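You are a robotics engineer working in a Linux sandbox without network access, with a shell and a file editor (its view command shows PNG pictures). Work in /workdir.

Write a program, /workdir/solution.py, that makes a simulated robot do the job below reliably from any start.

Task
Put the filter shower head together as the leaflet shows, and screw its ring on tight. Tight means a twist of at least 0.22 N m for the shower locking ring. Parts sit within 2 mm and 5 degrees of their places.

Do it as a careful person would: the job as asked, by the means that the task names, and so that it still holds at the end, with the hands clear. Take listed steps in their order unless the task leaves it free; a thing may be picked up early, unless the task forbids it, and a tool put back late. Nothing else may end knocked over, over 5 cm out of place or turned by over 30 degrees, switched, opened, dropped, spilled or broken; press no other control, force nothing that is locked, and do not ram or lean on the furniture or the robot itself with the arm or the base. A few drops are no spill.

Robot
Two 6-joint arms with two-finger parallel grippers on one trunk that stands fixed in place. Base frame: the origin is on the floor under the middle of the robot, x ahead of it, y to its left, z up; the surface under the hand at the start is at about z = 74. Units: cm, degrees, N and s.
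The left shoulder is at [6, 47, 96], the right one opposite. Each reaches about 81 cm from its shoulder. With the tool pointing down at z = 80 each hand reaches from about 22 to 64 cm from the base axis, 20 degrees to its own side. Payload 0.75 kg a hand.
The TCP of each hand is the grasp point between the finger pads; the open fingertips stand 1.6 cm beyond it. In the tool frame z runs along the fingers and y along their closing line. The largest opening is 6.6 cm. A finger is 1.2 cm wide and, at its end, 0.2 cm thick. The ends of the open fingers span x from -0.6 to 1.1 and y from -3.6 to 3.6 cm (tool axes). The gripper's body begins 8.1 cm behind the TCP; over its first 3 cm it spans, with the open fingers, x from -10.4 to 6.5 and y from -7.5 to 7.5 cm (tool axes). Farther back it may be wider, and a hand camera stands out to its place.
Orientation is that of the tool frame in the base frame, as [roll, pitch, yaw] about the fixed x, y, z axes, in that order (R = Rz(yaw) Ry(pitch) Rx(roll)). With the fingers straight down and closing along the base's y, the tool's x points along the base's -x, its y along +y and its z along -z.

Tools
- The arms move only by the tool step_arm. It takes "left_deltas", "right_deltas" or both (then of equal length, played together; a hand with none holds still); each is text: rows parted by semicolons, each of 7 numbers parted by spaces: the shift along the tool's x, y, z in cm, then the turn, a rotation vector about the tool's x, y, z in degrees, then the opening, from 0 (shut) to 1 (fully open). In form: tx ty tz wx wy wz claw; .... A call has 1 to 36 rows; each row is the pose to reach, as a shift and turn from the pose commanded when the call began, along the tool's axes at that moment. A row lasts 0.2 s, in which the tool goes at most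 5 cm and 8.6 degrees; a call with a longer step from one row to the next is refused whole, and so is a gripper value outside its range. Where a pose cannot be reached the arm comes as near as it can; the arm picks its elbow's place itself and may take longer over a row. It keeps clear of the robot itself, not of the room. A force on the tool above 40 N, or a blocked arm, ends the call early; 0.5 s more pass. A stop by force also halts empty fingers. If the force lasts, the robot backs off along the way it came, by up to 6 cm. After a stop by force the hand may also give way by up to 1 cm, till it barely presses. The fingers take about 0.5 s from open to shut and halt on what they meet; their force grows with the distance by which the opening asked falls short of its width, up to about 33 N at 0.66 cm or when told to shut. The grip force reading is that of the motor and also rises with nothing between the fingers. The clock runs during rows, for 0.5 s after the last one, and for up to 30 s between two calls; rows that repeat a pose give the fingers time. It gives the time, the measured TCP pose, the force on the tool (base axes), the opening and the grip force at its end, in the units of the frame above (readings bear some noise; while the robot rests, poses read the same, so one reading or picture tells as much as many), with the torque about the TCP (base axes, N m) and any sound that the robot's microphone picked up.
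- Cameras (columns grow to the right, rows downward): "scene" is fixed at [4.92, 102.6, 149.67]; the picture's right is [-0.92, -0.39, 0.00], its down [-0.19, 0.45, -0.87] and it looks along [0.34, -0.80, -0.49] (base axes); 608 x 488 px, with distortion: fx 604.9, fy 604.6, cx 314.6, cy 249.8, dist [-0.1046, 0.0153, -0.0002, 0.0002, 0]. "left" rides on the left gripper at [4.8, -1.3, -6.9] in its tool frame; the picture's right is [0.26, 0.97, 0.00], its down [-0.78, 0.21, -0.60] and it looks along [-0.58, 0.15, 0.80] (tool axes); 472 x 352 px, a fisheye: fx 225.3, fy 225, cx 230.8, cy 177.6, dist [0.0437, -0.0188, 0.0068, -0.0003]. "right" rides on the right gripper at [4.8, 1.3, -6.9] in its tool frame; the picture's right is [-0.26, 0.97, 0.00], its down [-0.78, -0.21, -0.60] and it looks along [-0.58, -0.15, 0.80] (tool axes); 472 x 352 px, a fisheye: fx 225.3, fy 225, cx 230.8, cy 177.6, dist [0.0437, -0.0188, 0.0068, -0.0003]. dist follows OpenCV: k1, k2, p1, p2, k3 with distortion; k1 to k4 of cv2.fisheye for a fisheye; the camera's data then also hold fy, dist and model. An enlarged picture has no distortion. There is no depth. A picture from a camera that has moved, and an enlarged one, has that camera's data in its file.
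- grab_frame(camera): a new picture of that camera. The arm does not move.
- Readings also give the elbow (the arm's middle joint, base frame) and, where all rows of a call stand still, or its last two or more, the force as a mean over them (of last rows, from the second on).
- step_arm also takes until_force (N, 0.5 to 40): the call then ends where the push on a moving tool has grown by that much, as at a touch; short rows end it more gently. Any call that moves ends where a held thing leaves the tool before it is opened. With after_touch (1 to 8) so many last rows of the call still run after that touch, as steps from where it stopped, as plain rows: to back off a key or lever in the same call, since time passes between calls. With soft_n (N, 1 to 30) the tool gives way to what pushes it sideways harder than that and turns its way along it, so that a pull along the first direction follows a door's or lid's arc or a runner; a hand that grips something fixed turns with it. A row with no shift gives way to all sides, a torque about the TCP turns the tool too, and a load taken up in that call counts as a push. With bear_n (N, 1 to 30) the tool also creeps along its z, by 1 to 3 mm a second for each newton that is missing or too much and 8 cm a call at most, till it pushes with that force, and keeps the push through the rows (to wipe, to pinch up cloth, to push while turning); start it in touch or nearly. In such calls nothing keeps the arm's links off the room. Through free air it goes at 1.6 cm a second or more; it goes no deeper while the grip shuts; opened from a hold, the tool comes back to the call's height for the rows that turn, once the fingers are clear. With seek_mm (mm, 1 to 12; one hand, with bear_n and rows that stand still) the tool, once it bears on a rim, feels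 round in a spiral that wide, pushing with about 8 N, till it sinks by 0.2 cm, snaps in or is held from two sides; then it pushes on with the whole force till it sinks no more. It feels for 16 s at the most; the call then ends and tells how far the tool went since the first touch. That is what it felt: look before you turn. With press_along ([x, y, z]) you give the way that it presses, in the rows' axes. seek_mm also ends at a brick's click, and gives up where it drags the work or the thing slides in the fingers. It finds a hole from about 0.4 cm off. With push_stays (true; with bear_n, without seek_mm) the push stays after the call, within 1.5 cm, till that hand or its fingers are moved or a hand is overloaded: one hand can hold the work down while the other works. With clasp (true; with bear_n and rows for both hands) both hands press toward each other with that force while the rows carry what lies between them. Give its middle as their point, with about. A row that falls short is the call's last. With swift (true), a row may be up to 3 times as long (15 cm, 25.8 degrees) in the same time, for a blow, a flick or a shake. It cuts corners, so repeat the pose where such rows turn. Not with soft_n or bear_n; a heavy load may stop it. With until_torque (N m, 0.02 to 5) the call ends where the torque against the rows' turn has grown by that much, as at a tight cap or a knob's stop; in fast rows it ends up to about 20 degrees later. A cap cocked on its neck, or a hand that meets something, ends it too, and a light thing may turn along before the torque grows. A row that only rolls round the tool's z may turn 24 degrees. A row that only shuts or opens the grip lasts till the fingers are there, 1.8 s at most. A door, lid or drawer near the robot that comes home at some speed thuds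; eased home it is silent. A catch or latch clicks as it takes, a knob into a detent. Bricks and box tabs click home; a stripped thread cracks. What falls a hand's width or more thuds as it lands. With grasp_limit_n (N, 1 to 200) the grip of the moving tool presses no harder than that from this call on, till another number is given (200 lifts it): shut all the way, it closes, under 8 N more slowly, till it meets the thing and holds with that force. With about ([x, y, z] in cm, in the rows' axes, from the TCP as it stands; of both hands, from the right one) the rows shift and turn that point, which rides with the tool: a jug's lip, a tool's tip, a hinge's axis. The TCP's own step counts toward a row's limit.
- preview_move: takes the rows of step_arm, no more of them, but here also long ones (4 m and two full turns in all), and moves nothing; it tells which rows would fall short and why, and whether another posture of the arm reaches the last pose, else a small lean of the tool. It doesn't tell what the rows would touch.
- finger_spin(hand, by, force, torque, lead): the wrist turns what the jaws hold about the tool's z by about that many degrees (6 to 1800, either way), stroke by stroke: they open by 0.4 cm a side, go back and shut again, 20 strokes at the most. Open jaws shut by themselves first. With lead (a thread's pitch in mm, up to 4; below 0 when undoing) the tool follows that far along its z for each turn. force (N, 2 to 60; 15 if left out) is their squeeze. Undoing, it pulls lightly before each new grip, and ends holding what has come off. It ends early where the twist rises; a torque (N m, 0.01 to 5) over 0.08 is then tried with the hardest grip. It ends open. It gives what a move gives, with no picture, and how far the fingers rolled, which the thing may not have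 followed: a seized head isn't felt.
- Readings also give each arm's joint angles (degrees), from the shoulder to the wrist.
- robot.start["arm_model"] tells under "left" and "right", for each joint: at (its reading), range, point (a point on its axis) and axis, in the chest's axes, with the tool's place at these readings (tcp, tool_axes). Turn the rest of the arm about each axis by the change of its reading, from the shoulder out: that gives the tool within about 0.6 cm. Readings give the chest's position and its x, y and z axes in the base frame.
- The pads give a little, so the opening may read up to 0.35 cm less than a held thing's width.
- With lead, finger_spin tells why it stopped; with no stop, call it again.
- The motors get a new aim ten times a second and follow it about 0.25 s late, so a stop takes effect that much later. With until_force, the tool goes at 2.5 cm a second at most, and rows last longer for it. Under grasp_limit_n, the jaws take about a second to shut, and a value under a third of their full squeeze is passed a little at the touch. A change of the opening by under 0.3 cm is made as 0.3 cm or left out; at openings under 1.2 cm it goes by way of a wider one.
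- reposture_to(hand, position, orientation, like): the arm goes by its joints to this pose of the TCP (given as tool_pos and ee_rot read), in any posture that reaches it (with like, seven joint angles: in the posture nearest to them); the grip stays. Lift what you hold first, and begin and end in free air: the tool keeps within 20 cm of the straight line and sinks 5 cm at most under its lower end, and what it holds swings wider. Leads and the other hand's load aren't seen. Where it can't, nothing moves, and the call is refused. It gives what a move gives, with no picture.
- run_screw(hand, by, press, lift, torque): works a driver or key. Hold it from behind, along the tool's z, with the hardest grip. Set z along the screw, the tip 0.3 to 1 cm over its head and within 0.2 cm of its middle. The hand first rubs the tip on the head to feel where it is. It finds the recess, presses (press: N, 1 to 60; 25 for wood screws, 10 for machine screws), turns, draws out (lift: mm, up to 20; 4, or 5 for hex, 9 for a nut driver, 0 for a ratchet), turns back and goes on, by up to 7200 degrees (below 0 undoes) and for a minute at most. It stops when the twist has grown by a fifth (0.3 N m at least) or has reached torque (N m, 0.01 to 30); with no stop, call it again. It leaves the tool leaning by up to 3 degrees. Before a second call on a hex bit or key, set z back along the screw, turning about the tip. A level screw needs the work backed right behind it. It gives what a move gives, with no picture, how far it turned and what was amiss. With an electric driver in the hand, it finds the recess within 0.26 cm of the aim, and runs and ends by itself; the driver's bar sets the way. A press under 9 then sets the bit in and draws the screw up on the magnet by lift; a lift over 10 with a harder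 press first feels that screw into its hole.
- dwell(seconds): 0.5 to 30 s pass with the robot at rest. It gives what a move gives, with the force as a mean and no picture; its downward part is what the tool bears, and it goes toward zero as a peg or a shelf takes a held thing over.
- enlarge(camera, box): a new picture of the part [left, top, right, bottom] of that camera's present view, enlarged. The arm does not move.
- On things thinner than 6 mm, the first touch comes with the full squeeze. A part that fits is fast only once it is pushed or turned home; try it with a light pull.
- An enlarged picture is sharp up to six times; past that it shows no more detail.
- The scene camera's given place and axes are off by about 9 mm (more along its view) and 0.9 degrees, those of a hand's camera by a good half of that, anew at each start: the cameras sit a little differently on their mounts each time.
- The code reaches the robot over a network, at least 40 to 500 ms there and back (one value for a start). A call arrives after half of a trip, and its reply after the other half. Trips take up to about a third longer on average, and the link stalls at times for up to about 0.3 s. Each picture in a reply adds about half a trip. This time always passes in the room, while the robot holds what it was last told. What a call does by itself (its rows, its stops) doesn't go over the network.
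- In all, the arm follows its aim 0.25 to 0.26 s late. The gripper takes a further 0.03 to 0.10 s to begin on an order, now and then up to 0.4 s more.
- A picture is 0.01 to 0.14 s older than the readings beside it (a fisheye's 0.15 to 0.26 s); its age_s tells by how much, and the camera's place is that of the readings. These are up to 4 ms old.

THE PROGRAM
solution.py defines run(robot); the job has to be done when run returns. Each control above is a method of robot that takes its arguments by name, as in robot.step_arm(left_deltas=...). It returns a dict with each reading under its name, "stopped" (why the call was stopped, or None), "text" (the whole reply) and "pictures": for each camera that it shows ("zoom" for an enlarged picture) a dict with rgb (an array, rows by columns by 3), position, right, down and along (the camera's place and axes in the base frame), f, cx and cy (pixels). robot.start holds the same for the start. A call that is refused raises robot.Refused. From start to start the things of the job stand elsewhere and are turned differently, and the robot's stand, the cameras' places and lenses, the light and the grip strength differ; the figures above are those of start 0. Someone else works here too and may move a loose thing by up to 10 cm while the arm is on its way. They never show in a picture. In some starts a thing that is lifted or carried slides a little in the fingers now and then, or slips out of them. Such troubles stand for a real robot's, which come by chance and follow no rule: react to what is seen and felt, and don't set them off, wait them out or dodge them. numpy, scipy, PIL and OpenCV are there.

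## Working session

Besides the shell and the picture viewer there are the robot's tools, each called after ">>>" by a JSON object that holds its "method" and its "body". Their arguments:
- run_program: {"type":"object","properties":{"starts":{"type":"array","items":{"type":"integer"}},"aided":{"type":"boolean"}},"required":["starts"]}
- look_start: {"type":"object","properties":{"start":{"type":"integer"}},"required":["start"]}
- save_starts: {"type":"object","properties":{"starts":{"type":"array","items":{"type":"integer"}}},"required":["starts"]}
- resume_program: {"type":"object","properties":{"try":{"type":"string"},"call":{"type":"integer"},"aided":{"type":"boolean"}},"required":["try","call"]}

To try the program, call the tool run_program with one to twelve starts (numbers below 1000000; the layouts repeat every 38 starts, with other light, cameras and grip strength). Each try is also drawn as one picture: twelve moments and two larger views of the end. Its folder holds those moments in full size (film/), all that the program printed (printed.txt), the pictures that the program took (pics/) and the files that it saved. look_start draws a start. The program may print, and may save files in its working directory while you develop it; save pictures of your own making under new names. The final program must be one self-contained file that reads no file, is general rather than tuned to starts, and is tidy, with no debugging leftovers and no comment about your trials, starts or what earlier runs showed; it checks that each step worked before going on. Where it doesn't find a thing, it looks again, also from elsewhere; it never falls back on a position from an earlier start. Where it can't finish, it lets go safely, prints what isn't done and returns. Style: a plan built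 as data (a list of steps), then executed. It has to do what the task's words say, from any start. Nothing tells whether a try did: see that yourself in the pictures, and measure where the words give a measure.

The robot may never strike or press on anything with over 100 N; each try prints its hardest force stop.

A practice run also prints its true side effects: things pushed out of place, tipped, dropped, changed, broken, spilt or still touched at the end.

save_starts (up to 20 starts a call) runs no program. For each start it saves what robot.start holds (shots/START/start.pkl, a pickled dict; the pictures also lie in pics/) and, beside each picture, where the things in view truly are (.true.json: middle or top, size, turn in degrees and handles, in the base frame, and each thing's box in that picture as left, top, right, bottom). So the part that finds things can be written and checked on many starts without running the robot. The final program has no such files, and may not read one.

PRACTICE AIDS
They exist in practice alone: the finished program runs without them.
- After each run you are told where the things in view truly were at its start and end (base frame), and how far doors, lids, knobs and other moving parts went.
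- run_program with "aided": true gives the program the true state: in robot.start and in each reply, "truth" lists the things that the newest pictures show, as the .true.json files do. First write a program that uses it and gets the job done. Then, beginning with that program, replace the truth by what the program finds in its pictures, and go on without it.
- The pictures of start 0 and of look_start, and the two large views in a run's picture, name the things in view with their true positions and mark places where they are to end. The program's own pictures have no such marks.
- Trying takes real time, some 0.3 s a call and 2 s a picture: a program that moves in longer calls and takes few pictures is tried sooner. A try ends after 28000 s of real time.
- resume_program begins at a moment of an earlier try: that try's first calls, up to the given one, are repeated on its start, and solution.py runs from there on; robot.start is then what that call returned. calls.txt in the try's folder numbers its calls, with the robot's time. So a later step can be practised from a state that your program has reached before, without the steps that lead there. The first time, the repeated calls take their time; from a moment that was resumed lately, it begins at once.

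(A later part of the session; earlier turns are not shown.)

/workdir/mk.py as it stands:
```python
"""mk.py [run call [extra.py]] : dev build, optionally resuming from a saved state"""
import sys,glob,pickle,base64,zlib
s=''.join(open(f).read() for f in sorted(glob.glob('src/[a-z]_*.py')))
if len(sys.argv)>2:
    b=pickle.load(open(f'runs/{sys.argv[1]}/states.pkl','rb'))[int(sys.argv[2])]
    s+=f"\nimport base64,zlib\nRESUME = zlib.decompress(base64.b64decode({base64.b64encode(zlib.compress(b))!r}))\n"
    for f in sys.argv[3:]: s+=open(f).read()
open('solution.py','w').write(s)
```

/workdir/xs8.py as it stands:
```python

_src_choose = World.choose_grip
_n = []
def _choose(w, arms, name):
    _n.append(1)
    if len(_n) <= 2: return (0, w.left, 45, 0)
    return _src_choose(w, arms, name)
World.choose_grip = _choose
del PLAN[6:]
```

```bash
cd /workdir; cat src/c_vision.py; cat src/z_dev.py
```

```text
# ------------------------------------------------------------------ seeing

@dataclass
class Shape:
    """A round thing; z runs along its axis, from its main top face."""
    circles: list           # sharp edges: (radius, z)
    solids: list            # what blocks the view: (inner radius, outer radius, lowest z, highest z)

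    @property
    def radius(self):
        return max(solid[1] for solid in self.solids)

    @property
    def foot(self):
        return min(solid[2] for solid in self.solids)

    @property
    def top(self):
        return max(solid[3] for solid in self.solids)


SHAPES = {
    "strainer": Shape([(2.07, -0.04), (2.07, -0.42), (1.8, 0), (0.5, 1.3), (0.38, 1.44)],
                      [(0, 2.07, -0.42, -0.04), (0, 0.5, 0, 1.3), (0, 0.38, 0, 1.44)]),
    "filter": Shape([(2.1, -0.04), (2.1, -2.18), (0.7, 0.81), (0.615, 0.95), (0.7, 0)],
                    [(0, 2.1, -2.18, -0.04), (0, 0.7, 0, 0.81), (0, 0.615, 0, 0.95), (0, 2, -2.22, -2)]),
    "seal": Shape([(2.53, -0.02), (2.53, -0.21), (1.83, -0.08), (1.855, -0.77)],
                  [(1.83, 2.53, -0.21, -0.08), (1.93, 2.53, -0.1, -0.02), (1.855, 2.14, -0.77, -0.21),
                   (1.95, 2.1, -0.8, 0)]),
    "plate": Shape([(2.555, -0.15), (2.54, -0.29), (0.705, 0.925), (0.547, 1.1), (0.706, 0)],
                   [(0, 2.54, -0.29, -0.15), (0, 2.3, -0.2, 0), (0, 0.705, 0, 0.925), (0, 0.547, 0, 1.1),
                    (0, 1.7, -0.7, -0.2)]),
    "ring": Shape([(2.89, 0), (2.165, 0), (2.12, -0.29), (2.93, -1.91)],
                  [(2.165, 2.89, -0.2, 0), (2.12, 2.89, -0.29, -0.06), (2.6, 2.93, -1.91, -0.3),
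                   (2.65, 2.85, -1.96, 0)]),
    "body": Shape([(2.15, -0.1), (2.25, 0), (2.46, 0), (2.55, -0.12), (2.81, -1.2), (2.9, -1.36)],
                  [(2.15, 2.55, -1.2, -0.12), (2.25, 2.46, -0.12, 0), (2.15, 2.89, -4.6, -1.36)]),
}
HANDLE_END, HANDLE_AXIS = 18.0, -2.3
TABLE, BOARD_TOP = 74.0, 75.2
PLATFORM_EDGE, PLATFORM_TOP = 18.3, 83.0
BOARD_HALF = np.array([14.0, 22.0])
CELL = 0.25
GROUND = np.dstack(np.meshgrid(np.arange(6, 80, CELL), np.arange(-50, 50, CELL), indexing="ij"))


def finger_corners(opening, side, back=-1.0):
    """A finger as a wedge in the tool frame: four corners at its tip, four farther back."""
    tip = np.array([[0.87, 0.0, 1.6], [-0.13, 0.0, 1.6], [0.87, 0.17, 1.6], [-0.13, 0.17, 1.6]])
    flare = np.array([[0.2, 0.12, -1], [-0.33, 0.08, -1], [0.2, 0.44, -1], [-0.33, 0.44, -1]])
    return (np.vstack([tip, tip + flare * (1.6 - back)]) + (0, opening / 2, 0)) * (1, side, 1)


def gradients(image):
    return cv2.Sobel(image, -1, 1, 0, scale=1 / 8), cv2.Sobel(image, -1, 0, 1, scale=1 / 8)


def edge_tensor(image):
    """Per pixel: the edge's direction as a doubled angle (two values), and its energy."""
    gx, gy = gradients(image)
    return np.dstack([(gx * gx - gy * gy).sum(2), 2 * (gx * gy).sum(2), (gx * gx + gy * gy).sum(2)])


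def sample(image, pixels):
    grid = pixels.reshape(-1, pixels.shape[-2], 2).astype(np.float32)
    return cv2.remap(image, grid, None, cv2.INTER_LINEAR).reshape(pixels.shape[:-1] + image.shape[2:])


class View:
    """An enlarged picture and the pose of its camera."""

    def __init__(self, picture, camera):
        self.rgb, self.camera = picture["rgb"], camera
        self.f, self.middle = picture["f"], np.array([picture["cx"], picture["cy"]]) - 0.5
        lab = cv2.cvtColor(self.rgb.astype(np.float32) / 255, cv2.COLOR_RGB2Lab)
        self.lab = cv2.GaussianBlur(lab, (0, 0), 0.8)
        self.tint = self.lab[..., 1:] / (self.lab[..., :1] + 16)
        self.tensor = edge_tensor(self.lab * np.float32([1, 1.5, 1.5]))
        self.free = np.zeros(self.rgb.shape[:2], np.uint8)
        self.free[3:-3, 3:-3] = 1
        self.cover = []

    @property
    def eye(self):
        return self.camera[:3, 3]

    def pixels(self, points):
        v = (points - self.eye) @ self.camera[:3, :3]
        return self.f * v[..., :2] / np.maximum(v[..., 2:], 0.1) + self.middle

    def from_above(self, image, height):
        """A picture's values over GROUND."""
        return sample(image, self.pixels(np.dstack([GROUND, np.full(GROUND.shape[:2], height)])))

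    def mask_fingers(self, tool, opening):
        for side in (-1, 1):
            corners = self.pixels(apply(tool, finger_corners(opening, side, -4)))
            hull = cv2.convexHull(np.round(corners).astype(np.int32))
            cv2.fillConvexPoly(self.free, hull, 0)
            cv2.polylines(self.free, [hull], True, 0, 6)
        return self

    def hidden(self, points, shape, T):
        """Which points the shape at T hides from the camera."""
        local, eye = apply(inv(T), points), apply(inv(T), self.eye)
        slope = (eye - local)[:, :2] / (eye - local)[:, 2:]
        nearest = -(local[:, :2] * slope).sum(1) / (slope * slope).sum(1)
        out = np.zeros(len(points), bool)
        for inner, outer, bottom, top in shape.solids:
            low, high = np.maximum(bottom - local[:, 2], 0), top - local[:, 2]
            least, first, last = (norm(local[:, :2] + slope * rise[:, None], axis=1)
                                  for rise in (np.clip(nearest, low, high), low, high))
            out |= (high > low + 0.004) & (least < outer - 0.004) & (np.maximum(first, last) > inner + 0.004)
        return out

    def outline(self, shape, T, count=72):
        """Points on the edges that the camera can see, and the edges' directions there."""
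        points, along = [], []
        for radius, z in shape.circles:
            a = np.linspace(0, 2 * np.pi, count if radius > 1.2 else count // 2, endpoint=False)
            points.append(np.c_[radius * np.cos(a), radius * np.sin(a), 0 * a + z])
            along.append(np.c_[-np.sin(a), np.cos(a), 0 * a])
        points, along = apply(T, np.vstack(points)), np.vstack(along) @ T[:3, :3].T
        seen = ~np.any([self.hidden(points, *thing) for thing in [(shape, T)] + self.cover], axis=0)
        return points[seen], along[seen]

    def nearest_edges(self, points, along, reach):
        """For each point: its normal in the picture, the way to the best edge, and how good that is."""
        at = self.pixels(points)
        normal = unit(self.pixels(points + 0.01 * along) - at)[:, ::-1] * (1, -1)
        offsets = np.arange(-reach - 1.0, reach + 2.0)
        line = at[:, None] + normal[:, None] * offsets[:, None]
        tensor = sample(self.tensor, line)
        nx, ny = normal.T[:, :, None]
        energy = np.maximum(tensor[..., 0] * (nx * nx - ny * ny) + tensor[..., 1] * 2 * nx * ny, 0)
        before, here, after = (np.sqrt(energy[:, i:len(offsets) - 2 + i]) for i in range(3))
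        way = offsets[1:-1] + 0.5 * (before - after) / np.minimum(before - 2 * here + after, -1e-6)
        way = np.clip(way, -2 * reach, 2 * reach)
        worth = energy[:, 1:-1] / (tensor[:, 1:-1, 2] + 4) * np.exp(-2 * (way / reach) ** 2)
        worth *= (here >= before) & (here > after) & (sample(self.free, line)[:, 1:-1] > 0)
        chosen = np.arange(len(points)), worth.argmax(1)
        return normal, way[chosen], worth[chosen]

    def snap(self, edges, T, reaches, stiffness, firm=0.0):
        """Move T till edges(T) lie on the picture's edges, keeping its axis so firmly; gives it and a score."""
        score, axis = 0.0, T[:3, 2]
        for reach in reaches:
            points, along = edges(T)
            free = sample(self.free, self.pixels(points)[None])[0] > 0 if len(points) else []
            if np.sum(free) < 20:
                return T, 0.0
            points, along = points[free], along[free]
            normal, way, worth = self.nearest_edges(points, along, reach)
            at, lever = self.pixels(points), np.radians(points - T[:3, 3])
            moves = list(np.eye(3)) + [np.cross(axis, lever) for axis in np.eye(3)]
            A = np.array([((self.pixels(points + 1e-3 * m) - at) * normal).sum(1) / 1e-3 for m in moves])
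            lean = np.r_[0, 0, 0, np.degrees(np.cross(T[:3, 2], axis))]
            pull = np.repeat([0, firm], 3)
            step = np.linalg.solve((A * worth) @ A.T + np.diag(stiffness + pull), (A * worth) @ way + pull * lean)
            T = pose(T[:3, 3] + step[:3], twist(step)[:3, :3] @ T[:3, :3])
            score = worth.sum() / max(len(worth), 0.5 * len(free))
        return T, score

    def scan(self, shape, guess, spread, depths, tilts):
        """Poses around the guess, best first, by sliding the outline over the picture's edges."""
        cell, ray, distance = 0.08, unit(guess[:3, 3] - self.eye), norm(guess[:3, 3] - self.eye)
        plane = stood(pose(guess[:3, 3]), -ray)
        half, whole = int(3.4 / cell), int((3.4 + spread) / cell)
        x, y = np.meshgrid(*[np.arange(-whole, whole + 1) * cell] * 2)
        grid = self.pixels(apply(plane, np.dstack([x, y, 0 * x])))
        soft = cv2.GaussianBlur(self.lab, (0, 0), 0.4 * cell * self.f / distance)
        tensor = edge_tensor(sample(soft, grid) * np.float32([1, 1.5, 1.5]))
        field = tensor[..., :2] / (tensor[..., 2:] + 16) * sample(self.free, grid)[..., None]

        def flat(points):
            way = points - self.eye
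            return way @ plane[:3, :2] / (way @ ray)[:, None] * distance / cell

        found = []
        leans = [turn("z", a) @ turn("x", t) @ turn("z", -a) for t in tilts for a in range(0, 360, 45)]
        for T in [guess @ lean for lean in leans] or [guess]:
            points, along = self.outline(shape, T, 120)
            for depth in depths if len(points) else ():
                at = flat(points + depth * ray)
                tx, ty = unit(flat(points + depth * ray + 0.01 * along) - at).T
                column, row = np.clip(np.round(at).astype(int) + half, 0, 2 * half).T
                stencil = np.zeros((2 * half + 1, 2 * half + 1, 2), np.float32)
                np.add.at(stencil, (row, column), np.c_[ty * ty - tx * tx, -2 * tx * ty])
                _, score, _, peak = cv2.minMaxLoc(cv2.matchTemplate(field, stencil, cv2.TM_CCORR))
                spot = apply(plane, np.r_[np.add(peak, half - whole) * cell, 0])
                place = self.eye + (spot - self.eye) * (1 + depth / distance)
                found.append((score / len(points), pose(place, T[:3, :3])))
        return [T for _, T in sorted(found, key=lambda entry: -entry[0])]

    def locate(self, shape, guess, spread, depths, tilts=(), firm=0.0, possible=lambda T: True):
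        """The shape's pose near the guess, and the share of its edges that the picture shows."""
        starts = list(filter(possible, self.scan(shape, guess, spread, depths, ())))[:3]
        if tilts:
            starts += list(filter(possible, self.scan(shape, guess, spread, depths, tilts)))[:5]
        fits = [self.snap(lambda T: self.outline(shape, T), start, (6, 5, 4, 3, 3, 2, 2, 2),
                          np.repeat([5, 0.002], 3), firm) for start in starts]
        return max((fit for fit in fits if possible(fit[0])), default=(guess, 0.0),
                   key=lambda fit: fit[1] - 0.003 * min(angle(fit[0][:3, 2], guess[:3, 2]), 10))

    def colours_fit(self, name, T):
        """Only the seal is red, and only the filter has a blue knob."""
        a = np.linspace(0, 2 * np.pi, 24)
        face, knob = (np.median(sample(self.tint, self.pixels(apply(T, points))[None])[0], axis=0)
                      for points in (np.c_[r * np.cos(a), r * np.sin(a), 0 * a + z] for r, z in ((2, 0), (0.25, 0.7))))
        red, blue = face[0] > 0.3, knob[1] < -0.25
        return red if name == "seal" else not red and blue == (name == "filter")


def finger_edges(opening):
    """Points on the open fingers' silhouettes (tool frame), their directions and each finger's middle."""
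    points, along, middles = [], [], []
    for side in (-1, 1):
        corner = finger_corners(opening, side)
        for a, b, count in ((2, 6, 24), (0, 1, 16), (1, 5, 24)):
            points.append(corner[a] + np.linspace(0.1, 0.9, count)[:, None] * (corner[b] - corner[a]))
            along += [unit(corner[b] - corner[a])] * count
            middles += [corner.mean(0)] * count
    return np.vstack(points), np.array(along), np.array(middles)


def find_fingers(view, opening):
    """The tool's pose in a view whose camera is given in the tool frame, and how well it fits."""
    points, along, middles = finger_edges(opening)
    at = view.pixels(points)
    out = unit(view.pixels(points + 0.01 * along) - at)[:, ::-1] * (1, -1)
    out *= np.sign(((at - view.pixels(middles)) * out).sum(1))[:, None]
    light = np.log(np.maximum(view.lab[..., 0], 0) + 15)
    across = np.arange(-2, 2.01, 0.1)
    fits = []
    for depth in np.arange(-3.3, 3.4, 0.3):
        shifts = apply(pose(axes=view.camera[:3, :3]), [(x, y, depth) for x in across for y in across])
        at = view.pixels(points + shifts[:, None])
        score = np.minimum(sample(light, at + 4 * out) - sample(light, at - 4 * out), 0.6).mean(1)
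        fits.append((pose(shifts[score.argmax()]), score.max()))
    T, score = best(fits)
    for reaches, turning in (((8, 5, 3), 1e5), ((5, 4, 3, 3, 3, 3, 3), 0.05)):
        T, score = view.snap(lambda T: (apply(T, points), along @ T[:3, :3].T), T, reaches, np.repeat([5, turning], 3))
    return T, score


def handle_edges(T, eye):
    """Points on the silhouette of the body's handle, which lies along -x, and their directions."""
    x = np.linspace(4.5, 15, 40)
    radius = np.interp(x, (4, 7, 9.8, 10, 15), (0.9, 1.05, 1.15, 1.28, 1.3))
    axis = apply(T, np.c_[-x, 0 * x, 0 * x + HANDLE_AXIS])
    aside = radius[:, None] * unit(np.cross(T[:3, 0], axis - eye))
    return np.vstack([axis + aside, axis - aside]), np.tile(T[:3, 0], (2 * len(x), 1))


def find_handle(view, cup):
    """The body's pose with the way that its handle points, and how well that fits."""
    reach = max(2, round(0.4 * view.f / norm(cup[:3, 3] - view.eye)))
    poses = [pose(cup[:3, 3]) @ turn("z", yaw) for yaw in np.arange(0, 360, 0.75)]
    return best((T, view.nearest_edges(*handle_edges(T, view.eye), reach)[2].mean()) for T in poses)


def ring_gap(view, ring):
    """How far the ring's top seems to stand over the spray plate."""
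    view.cover = [(SHAPES["ring"], ring)]
    return max(np.arange(0.2, 1.6, 0.04),
               key=lambda gap: view.nearest_edges(*view.outline(SHAPES["plate"], raised(ring, -gap)), 2)[2].mean())


def inside_board(board, points):
    """How far inside the board's edge points lie."""
    local = (np.asarray(points)[..., :2] - board[:2, 3]) @ board[:2, :2]
    return (BOARD_HALF - abs(local)).min(-1)


def board_edges(T, eye):
    """Points on the board's silhouette and their directions."""
    points, along = [], []
    for axis, side in product((0, 1), (-1, 1)):
        edge = np.zeros((60, 3))
        side_shows = side * apply(inv(T), eye)[axis] > BOARD_HALF[axis]
        edge[:, axis] = side * (BOARD_HALF[axis] - (0 if side_shows else 0.1))
        edge[:, 1 - axis] = np.linspace(-0.95, 0.95, 60) * BOARD_HALF[1 - axis]
        edge[:, 2] = (TABLE - BOARD_TOP) * side_shows
        points.append(apply(T, edge))
        along += [T[:3, 1 - axis]] * 60
    return np.vstack(points), np.array(along)


def find_board(view):
    """The pose of the green board's top, and how well it fits."""
    seen = view.from_above(view.free, BOARD_TOP) > 0
    redness = view.tint[..., 0]
    level = np.percentile(view.from_above(redness, BOARD_TOP)[seen], 8)
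    green = np.clip((level + 0.17 - redness) / 0.17, 0, 1) * (view.lab[..., 0] > 15)
    field = np.clip(view.from_above(green, BOARD_TOP) - 0.65, -0.2, 0.2) * seen
    patch = GROUND[:160, :220] - GROUND[80, 110]
    fits = []
    for yaw in range(-15, 16, 3):
        stencil = np.where(inside_board(turn("z", yaw), patch) > 0, 1, 0).astype(np.float32)
        _, score, _, (column, row) = cv2.minMaxLoc(cv2.matchTemplate(field, stencil, cv2.TM_CCORR))
        fits.append((shift(*GROUND[row + 80, column + 110], BOARD_TOP) @ turn("z", yaw), score))
    sketch = copy(view)
    sketch.tensor = edge_tensor(np.dstack([16 * green] * 3))
    return sketch.snap(lambda T: board_edges(T, view.eye), best(fits)[0],
                       (40, 40, 24, 24, 16, 12, 9, 6, 4, 3, 3, 2), np.full(6, 0.2))


def find_spots(view, board, count=12):
    """Places where something round differs in colour from the board and the table, clearest first."""
    tint, seen = view.from_above(view.tint, BOARD_TOP), view.from_above(view.free, BOARD_TOP) > 0
    inside = inside_board(board, GROUND)
    ahead = abs((GROUND - board[:2, 3]) @ board[:2, 0])
    on, off = seen & (inside > 2), seen & (inside < -2) & (ahead < BOARD_HALF[0])
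    if not (on.any() and off.any()):
        return []
    green, wood = np.median(tint[on], axis=0), np.median(tint[off], axis=0)
    share = np.clip((tint - green) @ (wood - green) / norm(wood - green) ** 2, inside < -1.8, inside < 1.0)
    odd = np.minimum(norm(tint - green - share[..., None] * (wood - green), axis=2), 0.12) * seen

    x, y = np.meshgrid(*[np.arange(-5.5, 5.6, CELL)] * 2)
    radius, bearing = np.hypot(x, y), np.degrees(np.arctan2(y, x))

    def sectors(inner, outer):
        kernels = [(radius > inner) & (radius < outer) & ((bearing - start) % 360 < 45) for start in range(0, 360, 45)]
        return np.sort([cv2.filter2D(odd, -1, np.float32(kernel / kernel.sum())) for kernel in kernels], axis=0)

    score = sectors(1.2, 2.8)[:4].mean(0) - sectors(3.8, 5.5)[2:6].mean(0)
    score *= np.where(ahead < BOARD_HALF[0] + 3.5, 1, 0.4) * (inside > -16) * seen
    score[GROUND[..., 0] < PLATFORM_EDGE - 1] = 0
    spots = []
    while len(spots) < count and score.max() > 0.02:
        spots.append(np.r_[GROUND[np.unravel_index(score.argmax(), score.shape)], BOARD_TOP])
        score[norm(GROUND - spots[-1][:2], axis=2) < 3.8] = 0
    return spots



# ======== development only
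import pickle, time, traceback
class Recorder:
    def __init__(s, robot):
        s._r = robot; s.Refused = robot.Refused; s.start = robot.start; s.log = []; s.notes = []; s.states = {}; s.clock = robot.start['clock']; s.out = open('trace.txt', 'w')
    def __getattr__(s, name):
        def call(**k):
            r = getattr(s._r, name)(**k)
            s.log.append((name, k, r)); s.clock = r.get('clock', s.clock)
            if r.get('stopped') or name not in ('step_arm', 'enlarge'): s.say(name, r['text'][:420].replace('\n', ' | ') if name != 'step_arm' else r['stopped'])
            return r
        return call
    def say(s, *a):
        s.out.write(f'{len(s.log) - 1:3d} {s.clock:6.1f} ' + ' '.join(str(np.round(x, 2)) if isinstance(x, (np.ndarray, float)) else str(x) for x in a) + '\n'); s.out.flush()
    def note(s, kind, **k):
        s.notes.append((len(s.log) - 1, kind, k))
    def save(s):
        pickle.dump((s.start, s.log), open('log.pkl', 'wb'))
        pickle.dump(s.notes, open('notes.pkl', 'wb')); pickle.dump(s.states, open('states.pkl', 'wb')); s.out.close()
def truth(rec):
    th = {t['name'].split()[-1]: t for t in rec.start['truth']}
    out = {}
    for k in SHAPES:
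        if k not in th: continue
        t = th[k]; s = SHAPES[k]; T = pose(t['centre']) @ shift(z=-(s.top + s.foot) / 2)
        if k == 'body': T = T @ turn('z', t['yaw']) @ shift(7.6)
        out[k] = T
    b = th['board']
    return out, shift(*b['centre'][:2], BOARD_TOP) @ turn('z', (b['yaw'] + 45) % 90 - 45)
RESUME = None
def snapshot(job):
    arms = [{k: (dict(v, rgb=np.zeros(v['rgb'].shape[:2] + (0,))) if k == 'lens' else v) for k, v in vars(a).items() if k != 'robot'} for a in job.arms]
    return pickle.dumps(dict(arms=arms, world={k: v for k, v in vars(job.world).items() if k not in ('left', 'right')},
        load=job.load and (job.load.arm.side, job.load.name, job.load.in_hand), holder=job.holder and job.holder.side,
        job={k: v for k, v in vars(job).items() if k not in ('robot', 'arms', 'left', 'right', 'world', 'load', 'holder')}))
def restore(job, blob):
    s = pickle.loads(blob); job.arms = [Arm.__new__(Arm), Arm.__new__(Arm)]; job.left, job.right = job.arms
    for a, d in zip(job.arms, s['arms']): vars(a).update(d, robot=job.robot)
    job.world.left, job.world.right = job.arms; vars(job.world).update(s['world']); vars(job).update(s['job'])
    job.load = s['load'] and Load(getattr(job, s['load'][0]), *s['load'][1:]); job.holder = s['holder'] and getattr(job, s['holder'])
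def instrument(rec):
    np.set_printoptions(suppress=True, linewidth=200)
    def wrap(cls, name, after):
        f = getattr(cls, name)
        def g(*a, **k):
            r = f(*a, **k); after(r, *a, **k); return r
        setattr(cls, name, g)
    def nm(shape): return next((k for k, v in SHAPES.items() if v.circles == shape.circles), 'stack')
    def located(r, v, shape, guess, *a, **k):
        rec.note('fit', name=nm(shape), shape=(shape.circles, shape.solids), T=r[0], q=r[1], camera=v.camera, guess=guess, free=np.packbits(v.free), cover=[((c.circles, c.solids), T) for c, T in v.cover], pic=getattr(v, 'pic', None), tool=getattr(v, 'tool', None))
        rec.say('   fit', nm(shape), float(r[1]), r[0][:3, 3], np.degrees(r[0][:2, 2]).round(1), 'moved', r[0][:3, 3] - guess[:3, 3])
    wrap(View, 'locate', located)
    def looked(v, arm, box):
        v.pic = len(rec.log) - 1; v.tool = arm.pose; rec.note('look', side=arm.side, joints=arm.joints, error=arm.error, mount=arm.mount, opening=arm.opening)
    wrap(Arm, 'look', looked)
    wrap(Arm, 'move', lambda r, arm, *t, **k: rec.say('      move', arm.side[0], t[-1][:3, 3].round(1), 'miss', r, 'q', arm.joints.round(0), '' if k.get('free', True) else rec.log[-1][2][arm.side + '_contact_force']))
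    wrap(Arm, 'grip', lambda r, arm, o, **k: rec.say('   grip', arm.side, float(o), '->', r, rec.log[-1][2][arm.side + '_grip_force']))
    wrap(Arm, 'calibrate', lambda r, arm, *a: rec.say('   calib', arm.side, arm.error, r[:3, 3], np.degrees(r[:2, 2]).round(1)))
    wrap(Job, 'see_load', lambda r, job: rec.say('   held', job.load.name, job.load.in_hand[:3, 3], np.degrees(job.load.in_hand[:2, 2]).round(1)))
    wrap(Arm, 'calibrate_camera', lambda r, arm: rec.say('mount', arm.side, r, arm.mount[:3, 3]))
    wrap(Job, 'choose', lambda r, job, c, arms, name: rec.say('choose', name, r[0].side, r[1:]))
    wrap(World, 'choose_lie', lambda r, w: rec.say('LIE', float(r[0]), r[1][:3, 3], float(np.degrees(np.arctan2(r[1][1, 0], r[1][0, 0]))), w.in_the_way(r[1])))
    wrap(Job, 'look_in_cup', lambda r, job, arm, name: (rec.say('SEAT', name, name in job.world.seated), told(rec)))
    wrap(Job, 'put_down', lambda r, job: rec.say('PUTDOWN'))
    wrap(Job, 'find_things', lambda r, job: rec.say('FOUND', {k: T[:3, 3].round(1).tolist() for k, T in job.world.things.items()}))
    def gw(name, after):
        f = globals()[name]
        def g(*a, **k):
            r = f(*a, **k); after(r, *a, **k); return r
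        globals()[name] = g
    gw('find_handle', lambda r, v, cup: (rec.say('   handle', float(r[1]), float(np.degrees(np.arctan2(r[0][1, 0], r[0][0, 0])))), rec.note('handle', pic=v.pic, camera=v.camera, T=r[0], q=r[1], free=np.packbits(v.free), cover=[])))
    gw('ring_gap', lambda r, v, ring: rec.say('   GAP', float(r), told(rec, 'ring')))
    gw('find_board', lambda r, v: rec.say('   board', float(r[1]), r[0][:3, 3], np.degrees(r[0][:2, 2]).round(1)))
    gw('find_spots', lambda r, v, b: rec.note('spots', pic=v.pic, camera=v.camera, board=b, spots=r, free=np.packbits(v.free), cover=[]))
    f0 = View.snap
    def snap(v, e, T, reaches, *a):
        r = f0(v, e, T, reaches, *a)
        if reaches[0] == 24: rec.say('   hsnap', float(r[1]), r[0][:3, 3] - T[:3, 3])
        return r
    View.snap = snap
    J = []
    def born(r, job, robot):
        J.append(job)
        if RESUME: restore(job, RESUME)
    wrap(Job, '__init__', born)
    def staged(title, action):
        def g(job, *a):
            n = len(rec.log); rec.states.setdefault(n, snapshot(job)); r = action(job, *a)
            if len(rec.log) > n: rec.say('DONE', title, 'from call', n)
            return r
        return g
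    PLAN[:] = [(t, staged(t, f), *a) for t, f, *a in PLAN]
    def sighted(r, job, spread):
        r = inv(job.world.things['body']) @ job.load.arm.pose @ job.load.in_hand
        rec.say('ALIGN', job.load.name, r[:3, 3], float(angle(r[:3, 2], UP)), told(rec, job.load.name))
    wrap(Job, 'sight_cup', sighted)
    wrap(Arm, 'stir', lambda r, arm: rec.say('STIR', arm.pose[:3, 3]))
    wrap(Job, 'see_ring', lambda r, job, *a: rec.say('RING', r[0][:3, 3], float(r[1]), 'in hand', (inv(job.right.pose) @ r[0])[:3, 3], told(rec, 'ring')))
    wrap(Arm, 'roll', lambda r, arm, d, *a, **k: rec.say('ROLL', d, r, arm.joints[5].round(1), arm.torque, arm.opening, rec.log[-1][2]['right_contact_force']))
    def gripped(r, arm, o, **k):
        job = J[0]
        if o > 0 and job.load and job.load.arm is arm and job.world.in_cup(arm.pose @ job.load.in_hand) and 'truth' in rec.start:
            arm.view(job.world.things['body'][:3, 3], 5); rec.say('OPENED', told(rec, job.load.name))
    wrap(Arm, 'grip', gripped)
    def settled(r, arm, *a, **k):
        job = J[0]
        if job.load and job.load.arm is arm and 'truth' in rec.start:
            keep = job.load.in_hand, job.world.things['body']; rec.say('LOW', r)
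            try: job.sight_cup(0.5)
            except Trouble: pass
            job.load.in_hand, job.world.things['body'] = keep
    wrap(Arm, 'settle', settled)
    def tr(s, why): Exception.__init__(s, why); rec.say('TROUBLE', why)
    Trouble.__init__ = tr
def told(rec, only=None):
    for n, k, r in rec.log[::-1]:
        if r.get('pictures') and r.get('truth'):
            s = ' '.join('%s%s/%s/%s/%s' % (t['name'].split()[-1][:2], t['centre'][:2], t['tilt'], t['foot_top_z'][1], int(t['yaw'])) for t in r['truth'] if t['name'].split()[-1] in ((only, 'body') if only else SHAPES))
            return s if only else rec.say('TRUTH', s)
_run = run
def run(robot):
    if RESUME and 'pictures' in robot.start:
        for d, side in zip(pickle.loads(RESUME)['arms'], ('left', 'right')): robot.start['pictures'].setdefault(side, d['lens'])
    rec = Recorder(robot); instrument(rec)
    try: _run(rec)
    except Exception: print(traceback.format_exc()[-700:])
    rec.save()
```

```bash
cd /workdir; cp xs8.py xs10.py; echo "TRIES = 2" >> xs10.py; python3 mk.py 034_start68 156 xs10.py; ls runs | tail -8
```

```text
032_start31
034_start106
034_start30
034_start47
034_start68
035_start68
036_start68
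037_start106
```

>>> {"method": "resume_program", "body": {"try": "034_start68", "call": 156, "aided": true}}

```text
start 68: the program ran to its end; ended at 292 s after 27 calls; force stops 0; side effects: none; picture: runs/038_start68/film.png
truly, at the start (base frame, cm): hand shower body middle [43.6, 22.0, 77.5], turned -31.0 degrees; mesh strainer middle [33.6, -9.0, 76.1], turned -12.0 degrees; bead filter middle [60.1, -2.6, 76.4], turned -177.0 degrees; shower seal middle [43.6, -13.2, 74.4], turned 121.0 degrees; spray plate middle [48.6, -1.1, 76.1], turned -7.0 degrees; shower locking ring middle [38.7, 4.0, 76.2], turned -92.0 degrees; green work board middle [45.4, 11.3, 74.6], turned -92.0 degrees; shower head leaflet middle [73.4, 9.0, 87.3], turned -89.0 degrees
truly, at the end (base frame, cm): hand shower body middle [36.9, 6.0, 77.5], turned -95.0 degrees; bead filter middle [36.2, -1.6, 77.9], turned -76.0 degrees; shower seal middle [36.1, -1.6, 79.7], turned 91.0 degrees; spray plate middle [48.6, -1.1, 76.1], turned -7.0 degrees; shower locking ring middle [45.2, 7.4, 76.2], turned -92.0 degrees; green work board middle [45.4, 11.3, 74.6], turned -92.0 degrees; shower head leaflet middle [73.4, 9.0, 87.3], turned -89.0 degrees
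Could not put the seal in: the body may be coming up with the seal
```

```bash
cd /workdir; cut -c1-220 runs/038_start68/trace.txt | grep -v "      move" | head -80
```

```text
 -1  242.1 choose seal left (45, 0)
  2  248.8    fit seal 0.9 [36.54 -1.53 80.29] [4.6 6.8] moved [-0.19  0.28 -0.1 ]
  2  248.8 choose seal left (45, 0)
  4  251.2    fit seal 0.85 [36.53 -1.54 80.32] [4.1 5.9] moved [-0.02 -0.01  0.03]
 12  265.1    grip left 0.0 -> 0.71 22.6
 15  269.1    fit seal 0.89 [36.2  -1.23 84.85] [3.8 8.4] moved [-0.18  0.29  0.06]
 15  269.1    held seal [ 0.42 -2.12  0.71] [2.7 1.8]
 15  269.1    fit stack 0.19 [36.52 -2.56 79.67] [ 0. -0.] moved [-0.42 -0.93 -0.08]
 17  274.5    grip left 1.81 -> 1.8 0.1
 18  274.5 OPENED bo[36.9, 6.0]/0/79.8/-95 se[36.1, -1.6]/0/80.1/91
 20  277.5 TROUBLE the body may be coming up with the seal
 21  278.8 choose seal right (225, 0)
 24  287.5    fit seal 0.86 [36.76 -1.9  80.  ] [ 1.  -0.6] moved [ 0.23 -0.36 -0.32]
 24  287.5 choose seal right (150, 0)
 26  292.0    fit seal 0.85 [36.78 -1.88 80.06] [-0.1 -0.1] moved [0.02 0.02 0.06]
 26  292.0 DONE put the seal in from call 22
```

View /workdir/runs/038_start68/film.png

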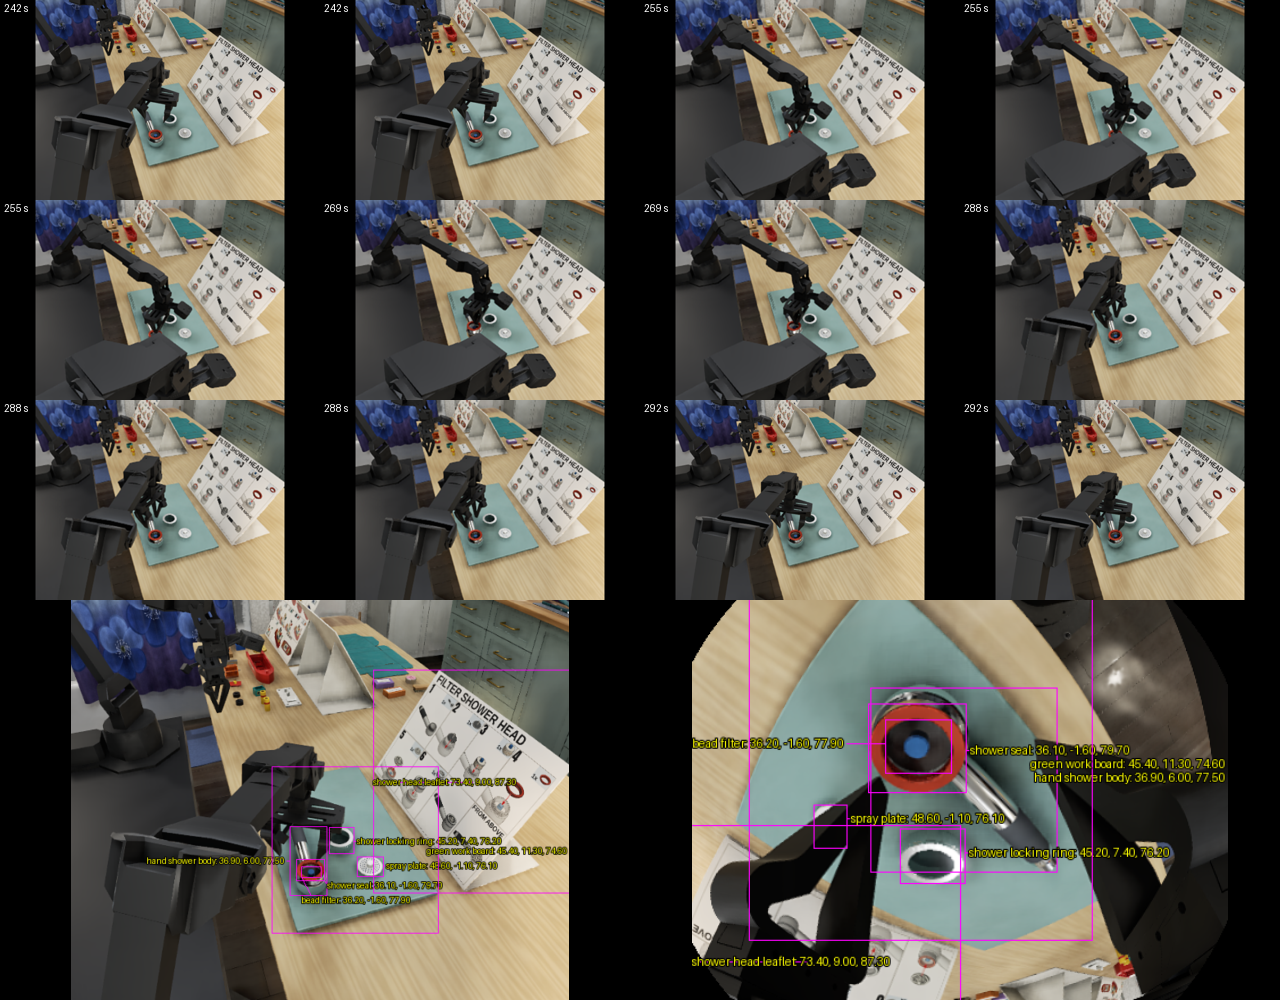

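```bash
cd /workdir; ls runs/038_start68/pics | head -20; cat t44.py | head -30
```

```text
189_zoom.json
189_zoom.png
192_zoom.json
192_zoom.png
194_zoom.json
194_zoom.png
207_zoom.json
207_zoom.png
210_zoom.json
210_zoom.png
217_zoom.json
217_zoom.png
219_zoom.json
219_zoom.png
from dev import *
import sys
ims=[];lab=[]
for a in sys.argv[1:]:
    d,ps=a.split(':'); d='runs/'+d; st,log=load(d); N=notes(d)
    for i in map(int,ps.split(',')):
        im=log[i][2]['pictures']['zoom']['rgb'].copy(); l=d[5:]+' '+str(i)
        for k,c in zip([k for j,kind,k in N if kind=='fit' and k['pic']==i],[(255,0,255),(0,255,0),(255,255,0)]*9):
            v=view_of(log,k); pts,_=v.outline(Shape(*k['shape']),k['T'],48); l+=' %s %.2f'%(k['name'],k['q'])
            for u in v.pixels(pts): cv2.circle(im,(int(u[0]*16),int(u[1]*16)),14,c,-1,cv2.LINE_AA,4)
        for k in [k for j,kind,k in N if kind=='spots' and k['pic']==i]:
            v=view_of(log,k)
            for n,s in enumerate(k['spots']): u=v.pixels(s); cv2.putText(im,str(n),(int(u[0])-4,int(u[1])+4),0,.45,(255,0,255),1)
        ims.append(im); lab.append(l)
        print(d,i,[(t['name'].split()[-1],t['centre'],t['tilt'],t['yaw']) for t in log[i][2].get('truth',[]) if 'body' in t['name']])
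n=len(ims); cols=3 if n<=6 else 4 if n<=16 else 5
sheet(ims,'pics/m.png',cols,min(1,3.2/cols),lab)
```

```bash
cd /workdir; python3 t44.py 038_start68:4,15,18,26
```

```text
runs/038_start68 4 [('body', [36.4, 6.3, 77.5], 0, -91.0)]
runs/038_start68 15 [('body', [36.4, 5.7, 80.9], 10, -94.0)]
runs/038_start68 18 [('body', [36.9, 6.0, 77.5], 0, -95.0)]
runs/038_start68 26 [('body', [36.9, 6.0, 77.5], 0, -95.0)]
```

View /workdir/pics/m.png

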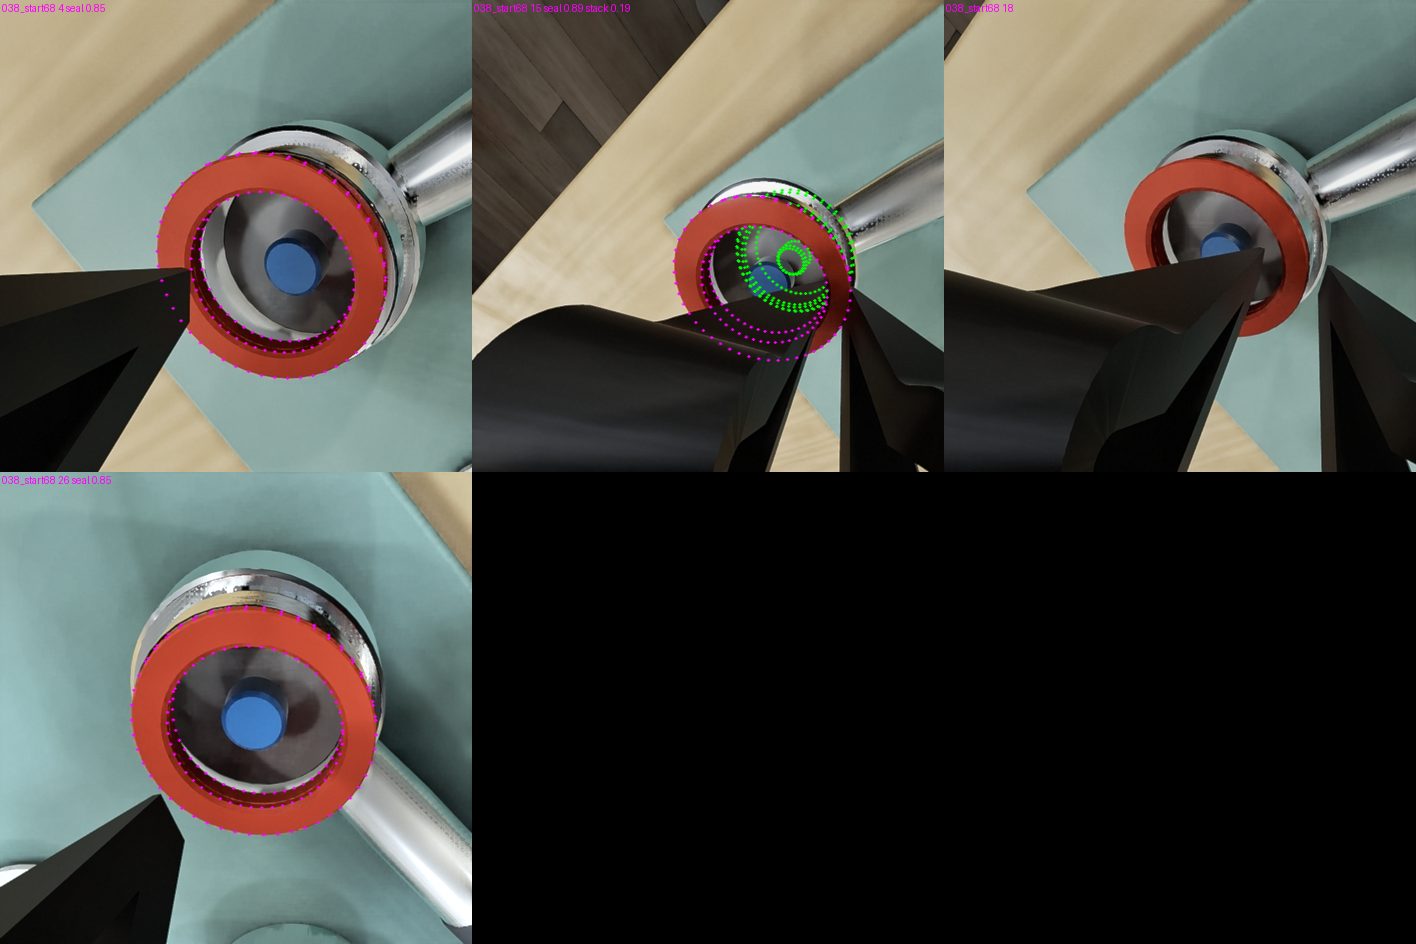

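```bash
cd /workdir; cat src/[a-y]_*.py > solution.py; awk 'length>120' solution.py; grep -n -i -E "truth|development|pickle|open\(" solution.py; python3 -c "import solution"; python3 -m pyflakes solution.py 2>&1 | head; wc -l solution.py; cp -r src src_039
```

```text
python3.13: No module named pyflakes
1494 solution.py
```

>>> {"method": "run_program", "body": {"starts": [32,33,34]}}

```text
start 32: the program ran to its end; ended at 565 s after 273 calls; force stops 0; side effects: none; picture: runs/039_start32/film.png
truly, at the start (base frame, cm): hand shower body middle [38.0, 10.2, 77.5], turned 25.0 degrees; mesh strainer middle [43.7, -20.5, 75.7], turned -79.0 degrees; bead filter middle [56.4, 9.2, 76.8], turned 32.0 degrees; shower seal middle [57.8, -5.0, 75.6], turned -72.0 degrees; spray plate middle [50.9, -19.3, 75.8], turned 175.0 degrees; shower locking ring middle [39.9, -4.9, 76.2], turned -85.0 degrees; green work board middle [45.8, 3.1, 74.6], turned -85.0 degrees; shower head leaflet middle [74.6, -1.4, 87.3], turned -85.0 degrees
truly, at the end (base frame, cm): hand shower body middle [36.4, 4.4, 77.5], turned -78.0 degrees; mesh strainer middle [37.9, -3.0, 76.7], turned -23.0 degrees; bead filter middle [37.9, -3.0, 77.9], turned 12.0 degrees; spray plate middle [37.9, -3.0, 80.6], turned -121.0 degrees; shower locking ring middle [37.9, -3.0, 79.7], turned -71.0 degrees; boat funnel middle [44.5, 63.5, 76.2], turned -90.0 degrees; boat funnel middle [44.5, 69.0, 76.2], turned -90.0 degrees; green work board middle [45.8, 3.1, 74.6], turned -85.0 degrees; funnel crown middle [36.5, 71.1, 74.6], turned -90.0 degrees
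Could not put the locking ring on: the ring has caught on the way down

start 33: the program ran to its end; ended at 702 s after 435 calls; force stops 0; side effects: none; picture: runs/039_start33/film.png
truly, at the start (base frame, cm): hand shower body middle [43.7, 22.0, 77.5], turned -64.0 degrees; mesh strainer middle [33.1, 3.1, 76.1], turned 89.0 degrees; bead filter middle [57.0, 26.7, 76.8], turned 84.0 degrees; shower seal middle [57.5, 8.2, 75.6], turned 13.0 degrees; spray plate middle [53.6, -7.2, 75.9], turned -55.0 degrees; shower locking ring middle [45.5, 4.8, 76.2], turned 94.0 degrees; green work board middle [46.0, 15.1, 74.6], turned -89.0 degrees; shower head leaflet middle [75.6, 7.2, 87.3], turned -83.0 degrees
truly, at the end (base frame, cm): hand shower body middle [36.7, 6.6, 77.5], turned -90.0 degrees; mesh strainer middle [36.7, -0.9, 76.7], turned 102.0 degrees; bead filter middle [36.8, -0.9, 77.9], turned 39.0 degrees; spray plate middle [36.7, -0.9, 80.6], turned 5.0 degrees; shower locking ring middle [36.8, -1.0, 79.7], turned 80.0 degrees; green work board middle [46.0, 15.1, 74.6], turned -89.0 degrees
Could not screw the ring tight: the ring does not show on the body
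Could not screw the ring tight: the ring does not show on the body
Could not put the locking ring on: the ring is not where it was

start 34: the program ran to its end; ended at 380 s after 226 calls; force stops 0; side effects: none; picture: runs/039_start34/film.png
truly, at the start (base frame, cm): hand shower body middle [46.6, 10.4, 77.5], turned -92.0 degrees; mesh strainer middle [31.1, -20.4, 76.1], turned -26.0 degrees; bead filter middle [34.4, -6.4, 76.8], turned 34.0 degrees; shower seal middle [54.4, -15.5, 75.6], turned 152.0 degrees; spray plate middle [39.9, -24.4, 74.9], turned -27.0 degrees; shower locking ring middle [44.0, -5.3, 76.2], turned -170.0 degrees; green work board middle [45.2, 0.0, 74.6], turned -94.0 degrees
truly, at the end (base frame, cm): hand shower body middle [36.2, 8.7, 77.5], turned -93.0 degrees; mesh strainer middle [35.9, 1.1, 76.7], turned -14.0 degrees; bead filter middle [35.9, 1.1, 77.9], turned 36.0 degrees; spray plate middle [35.9, 1.1, 80.6], turned 7.0 degrees; shower locking ring middle [35.9, 1.1, 79.7], turned -161.0 degrees; boat funnel middle [44.5, 63.5, 76.2], turned -90.0 degrees; boat funnel middle [44.5, 69.0, 76.2], turned -90.0 degrees; funnel crown middle [36.5, 71.1, 74.6], turned -90.0 degrees
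```

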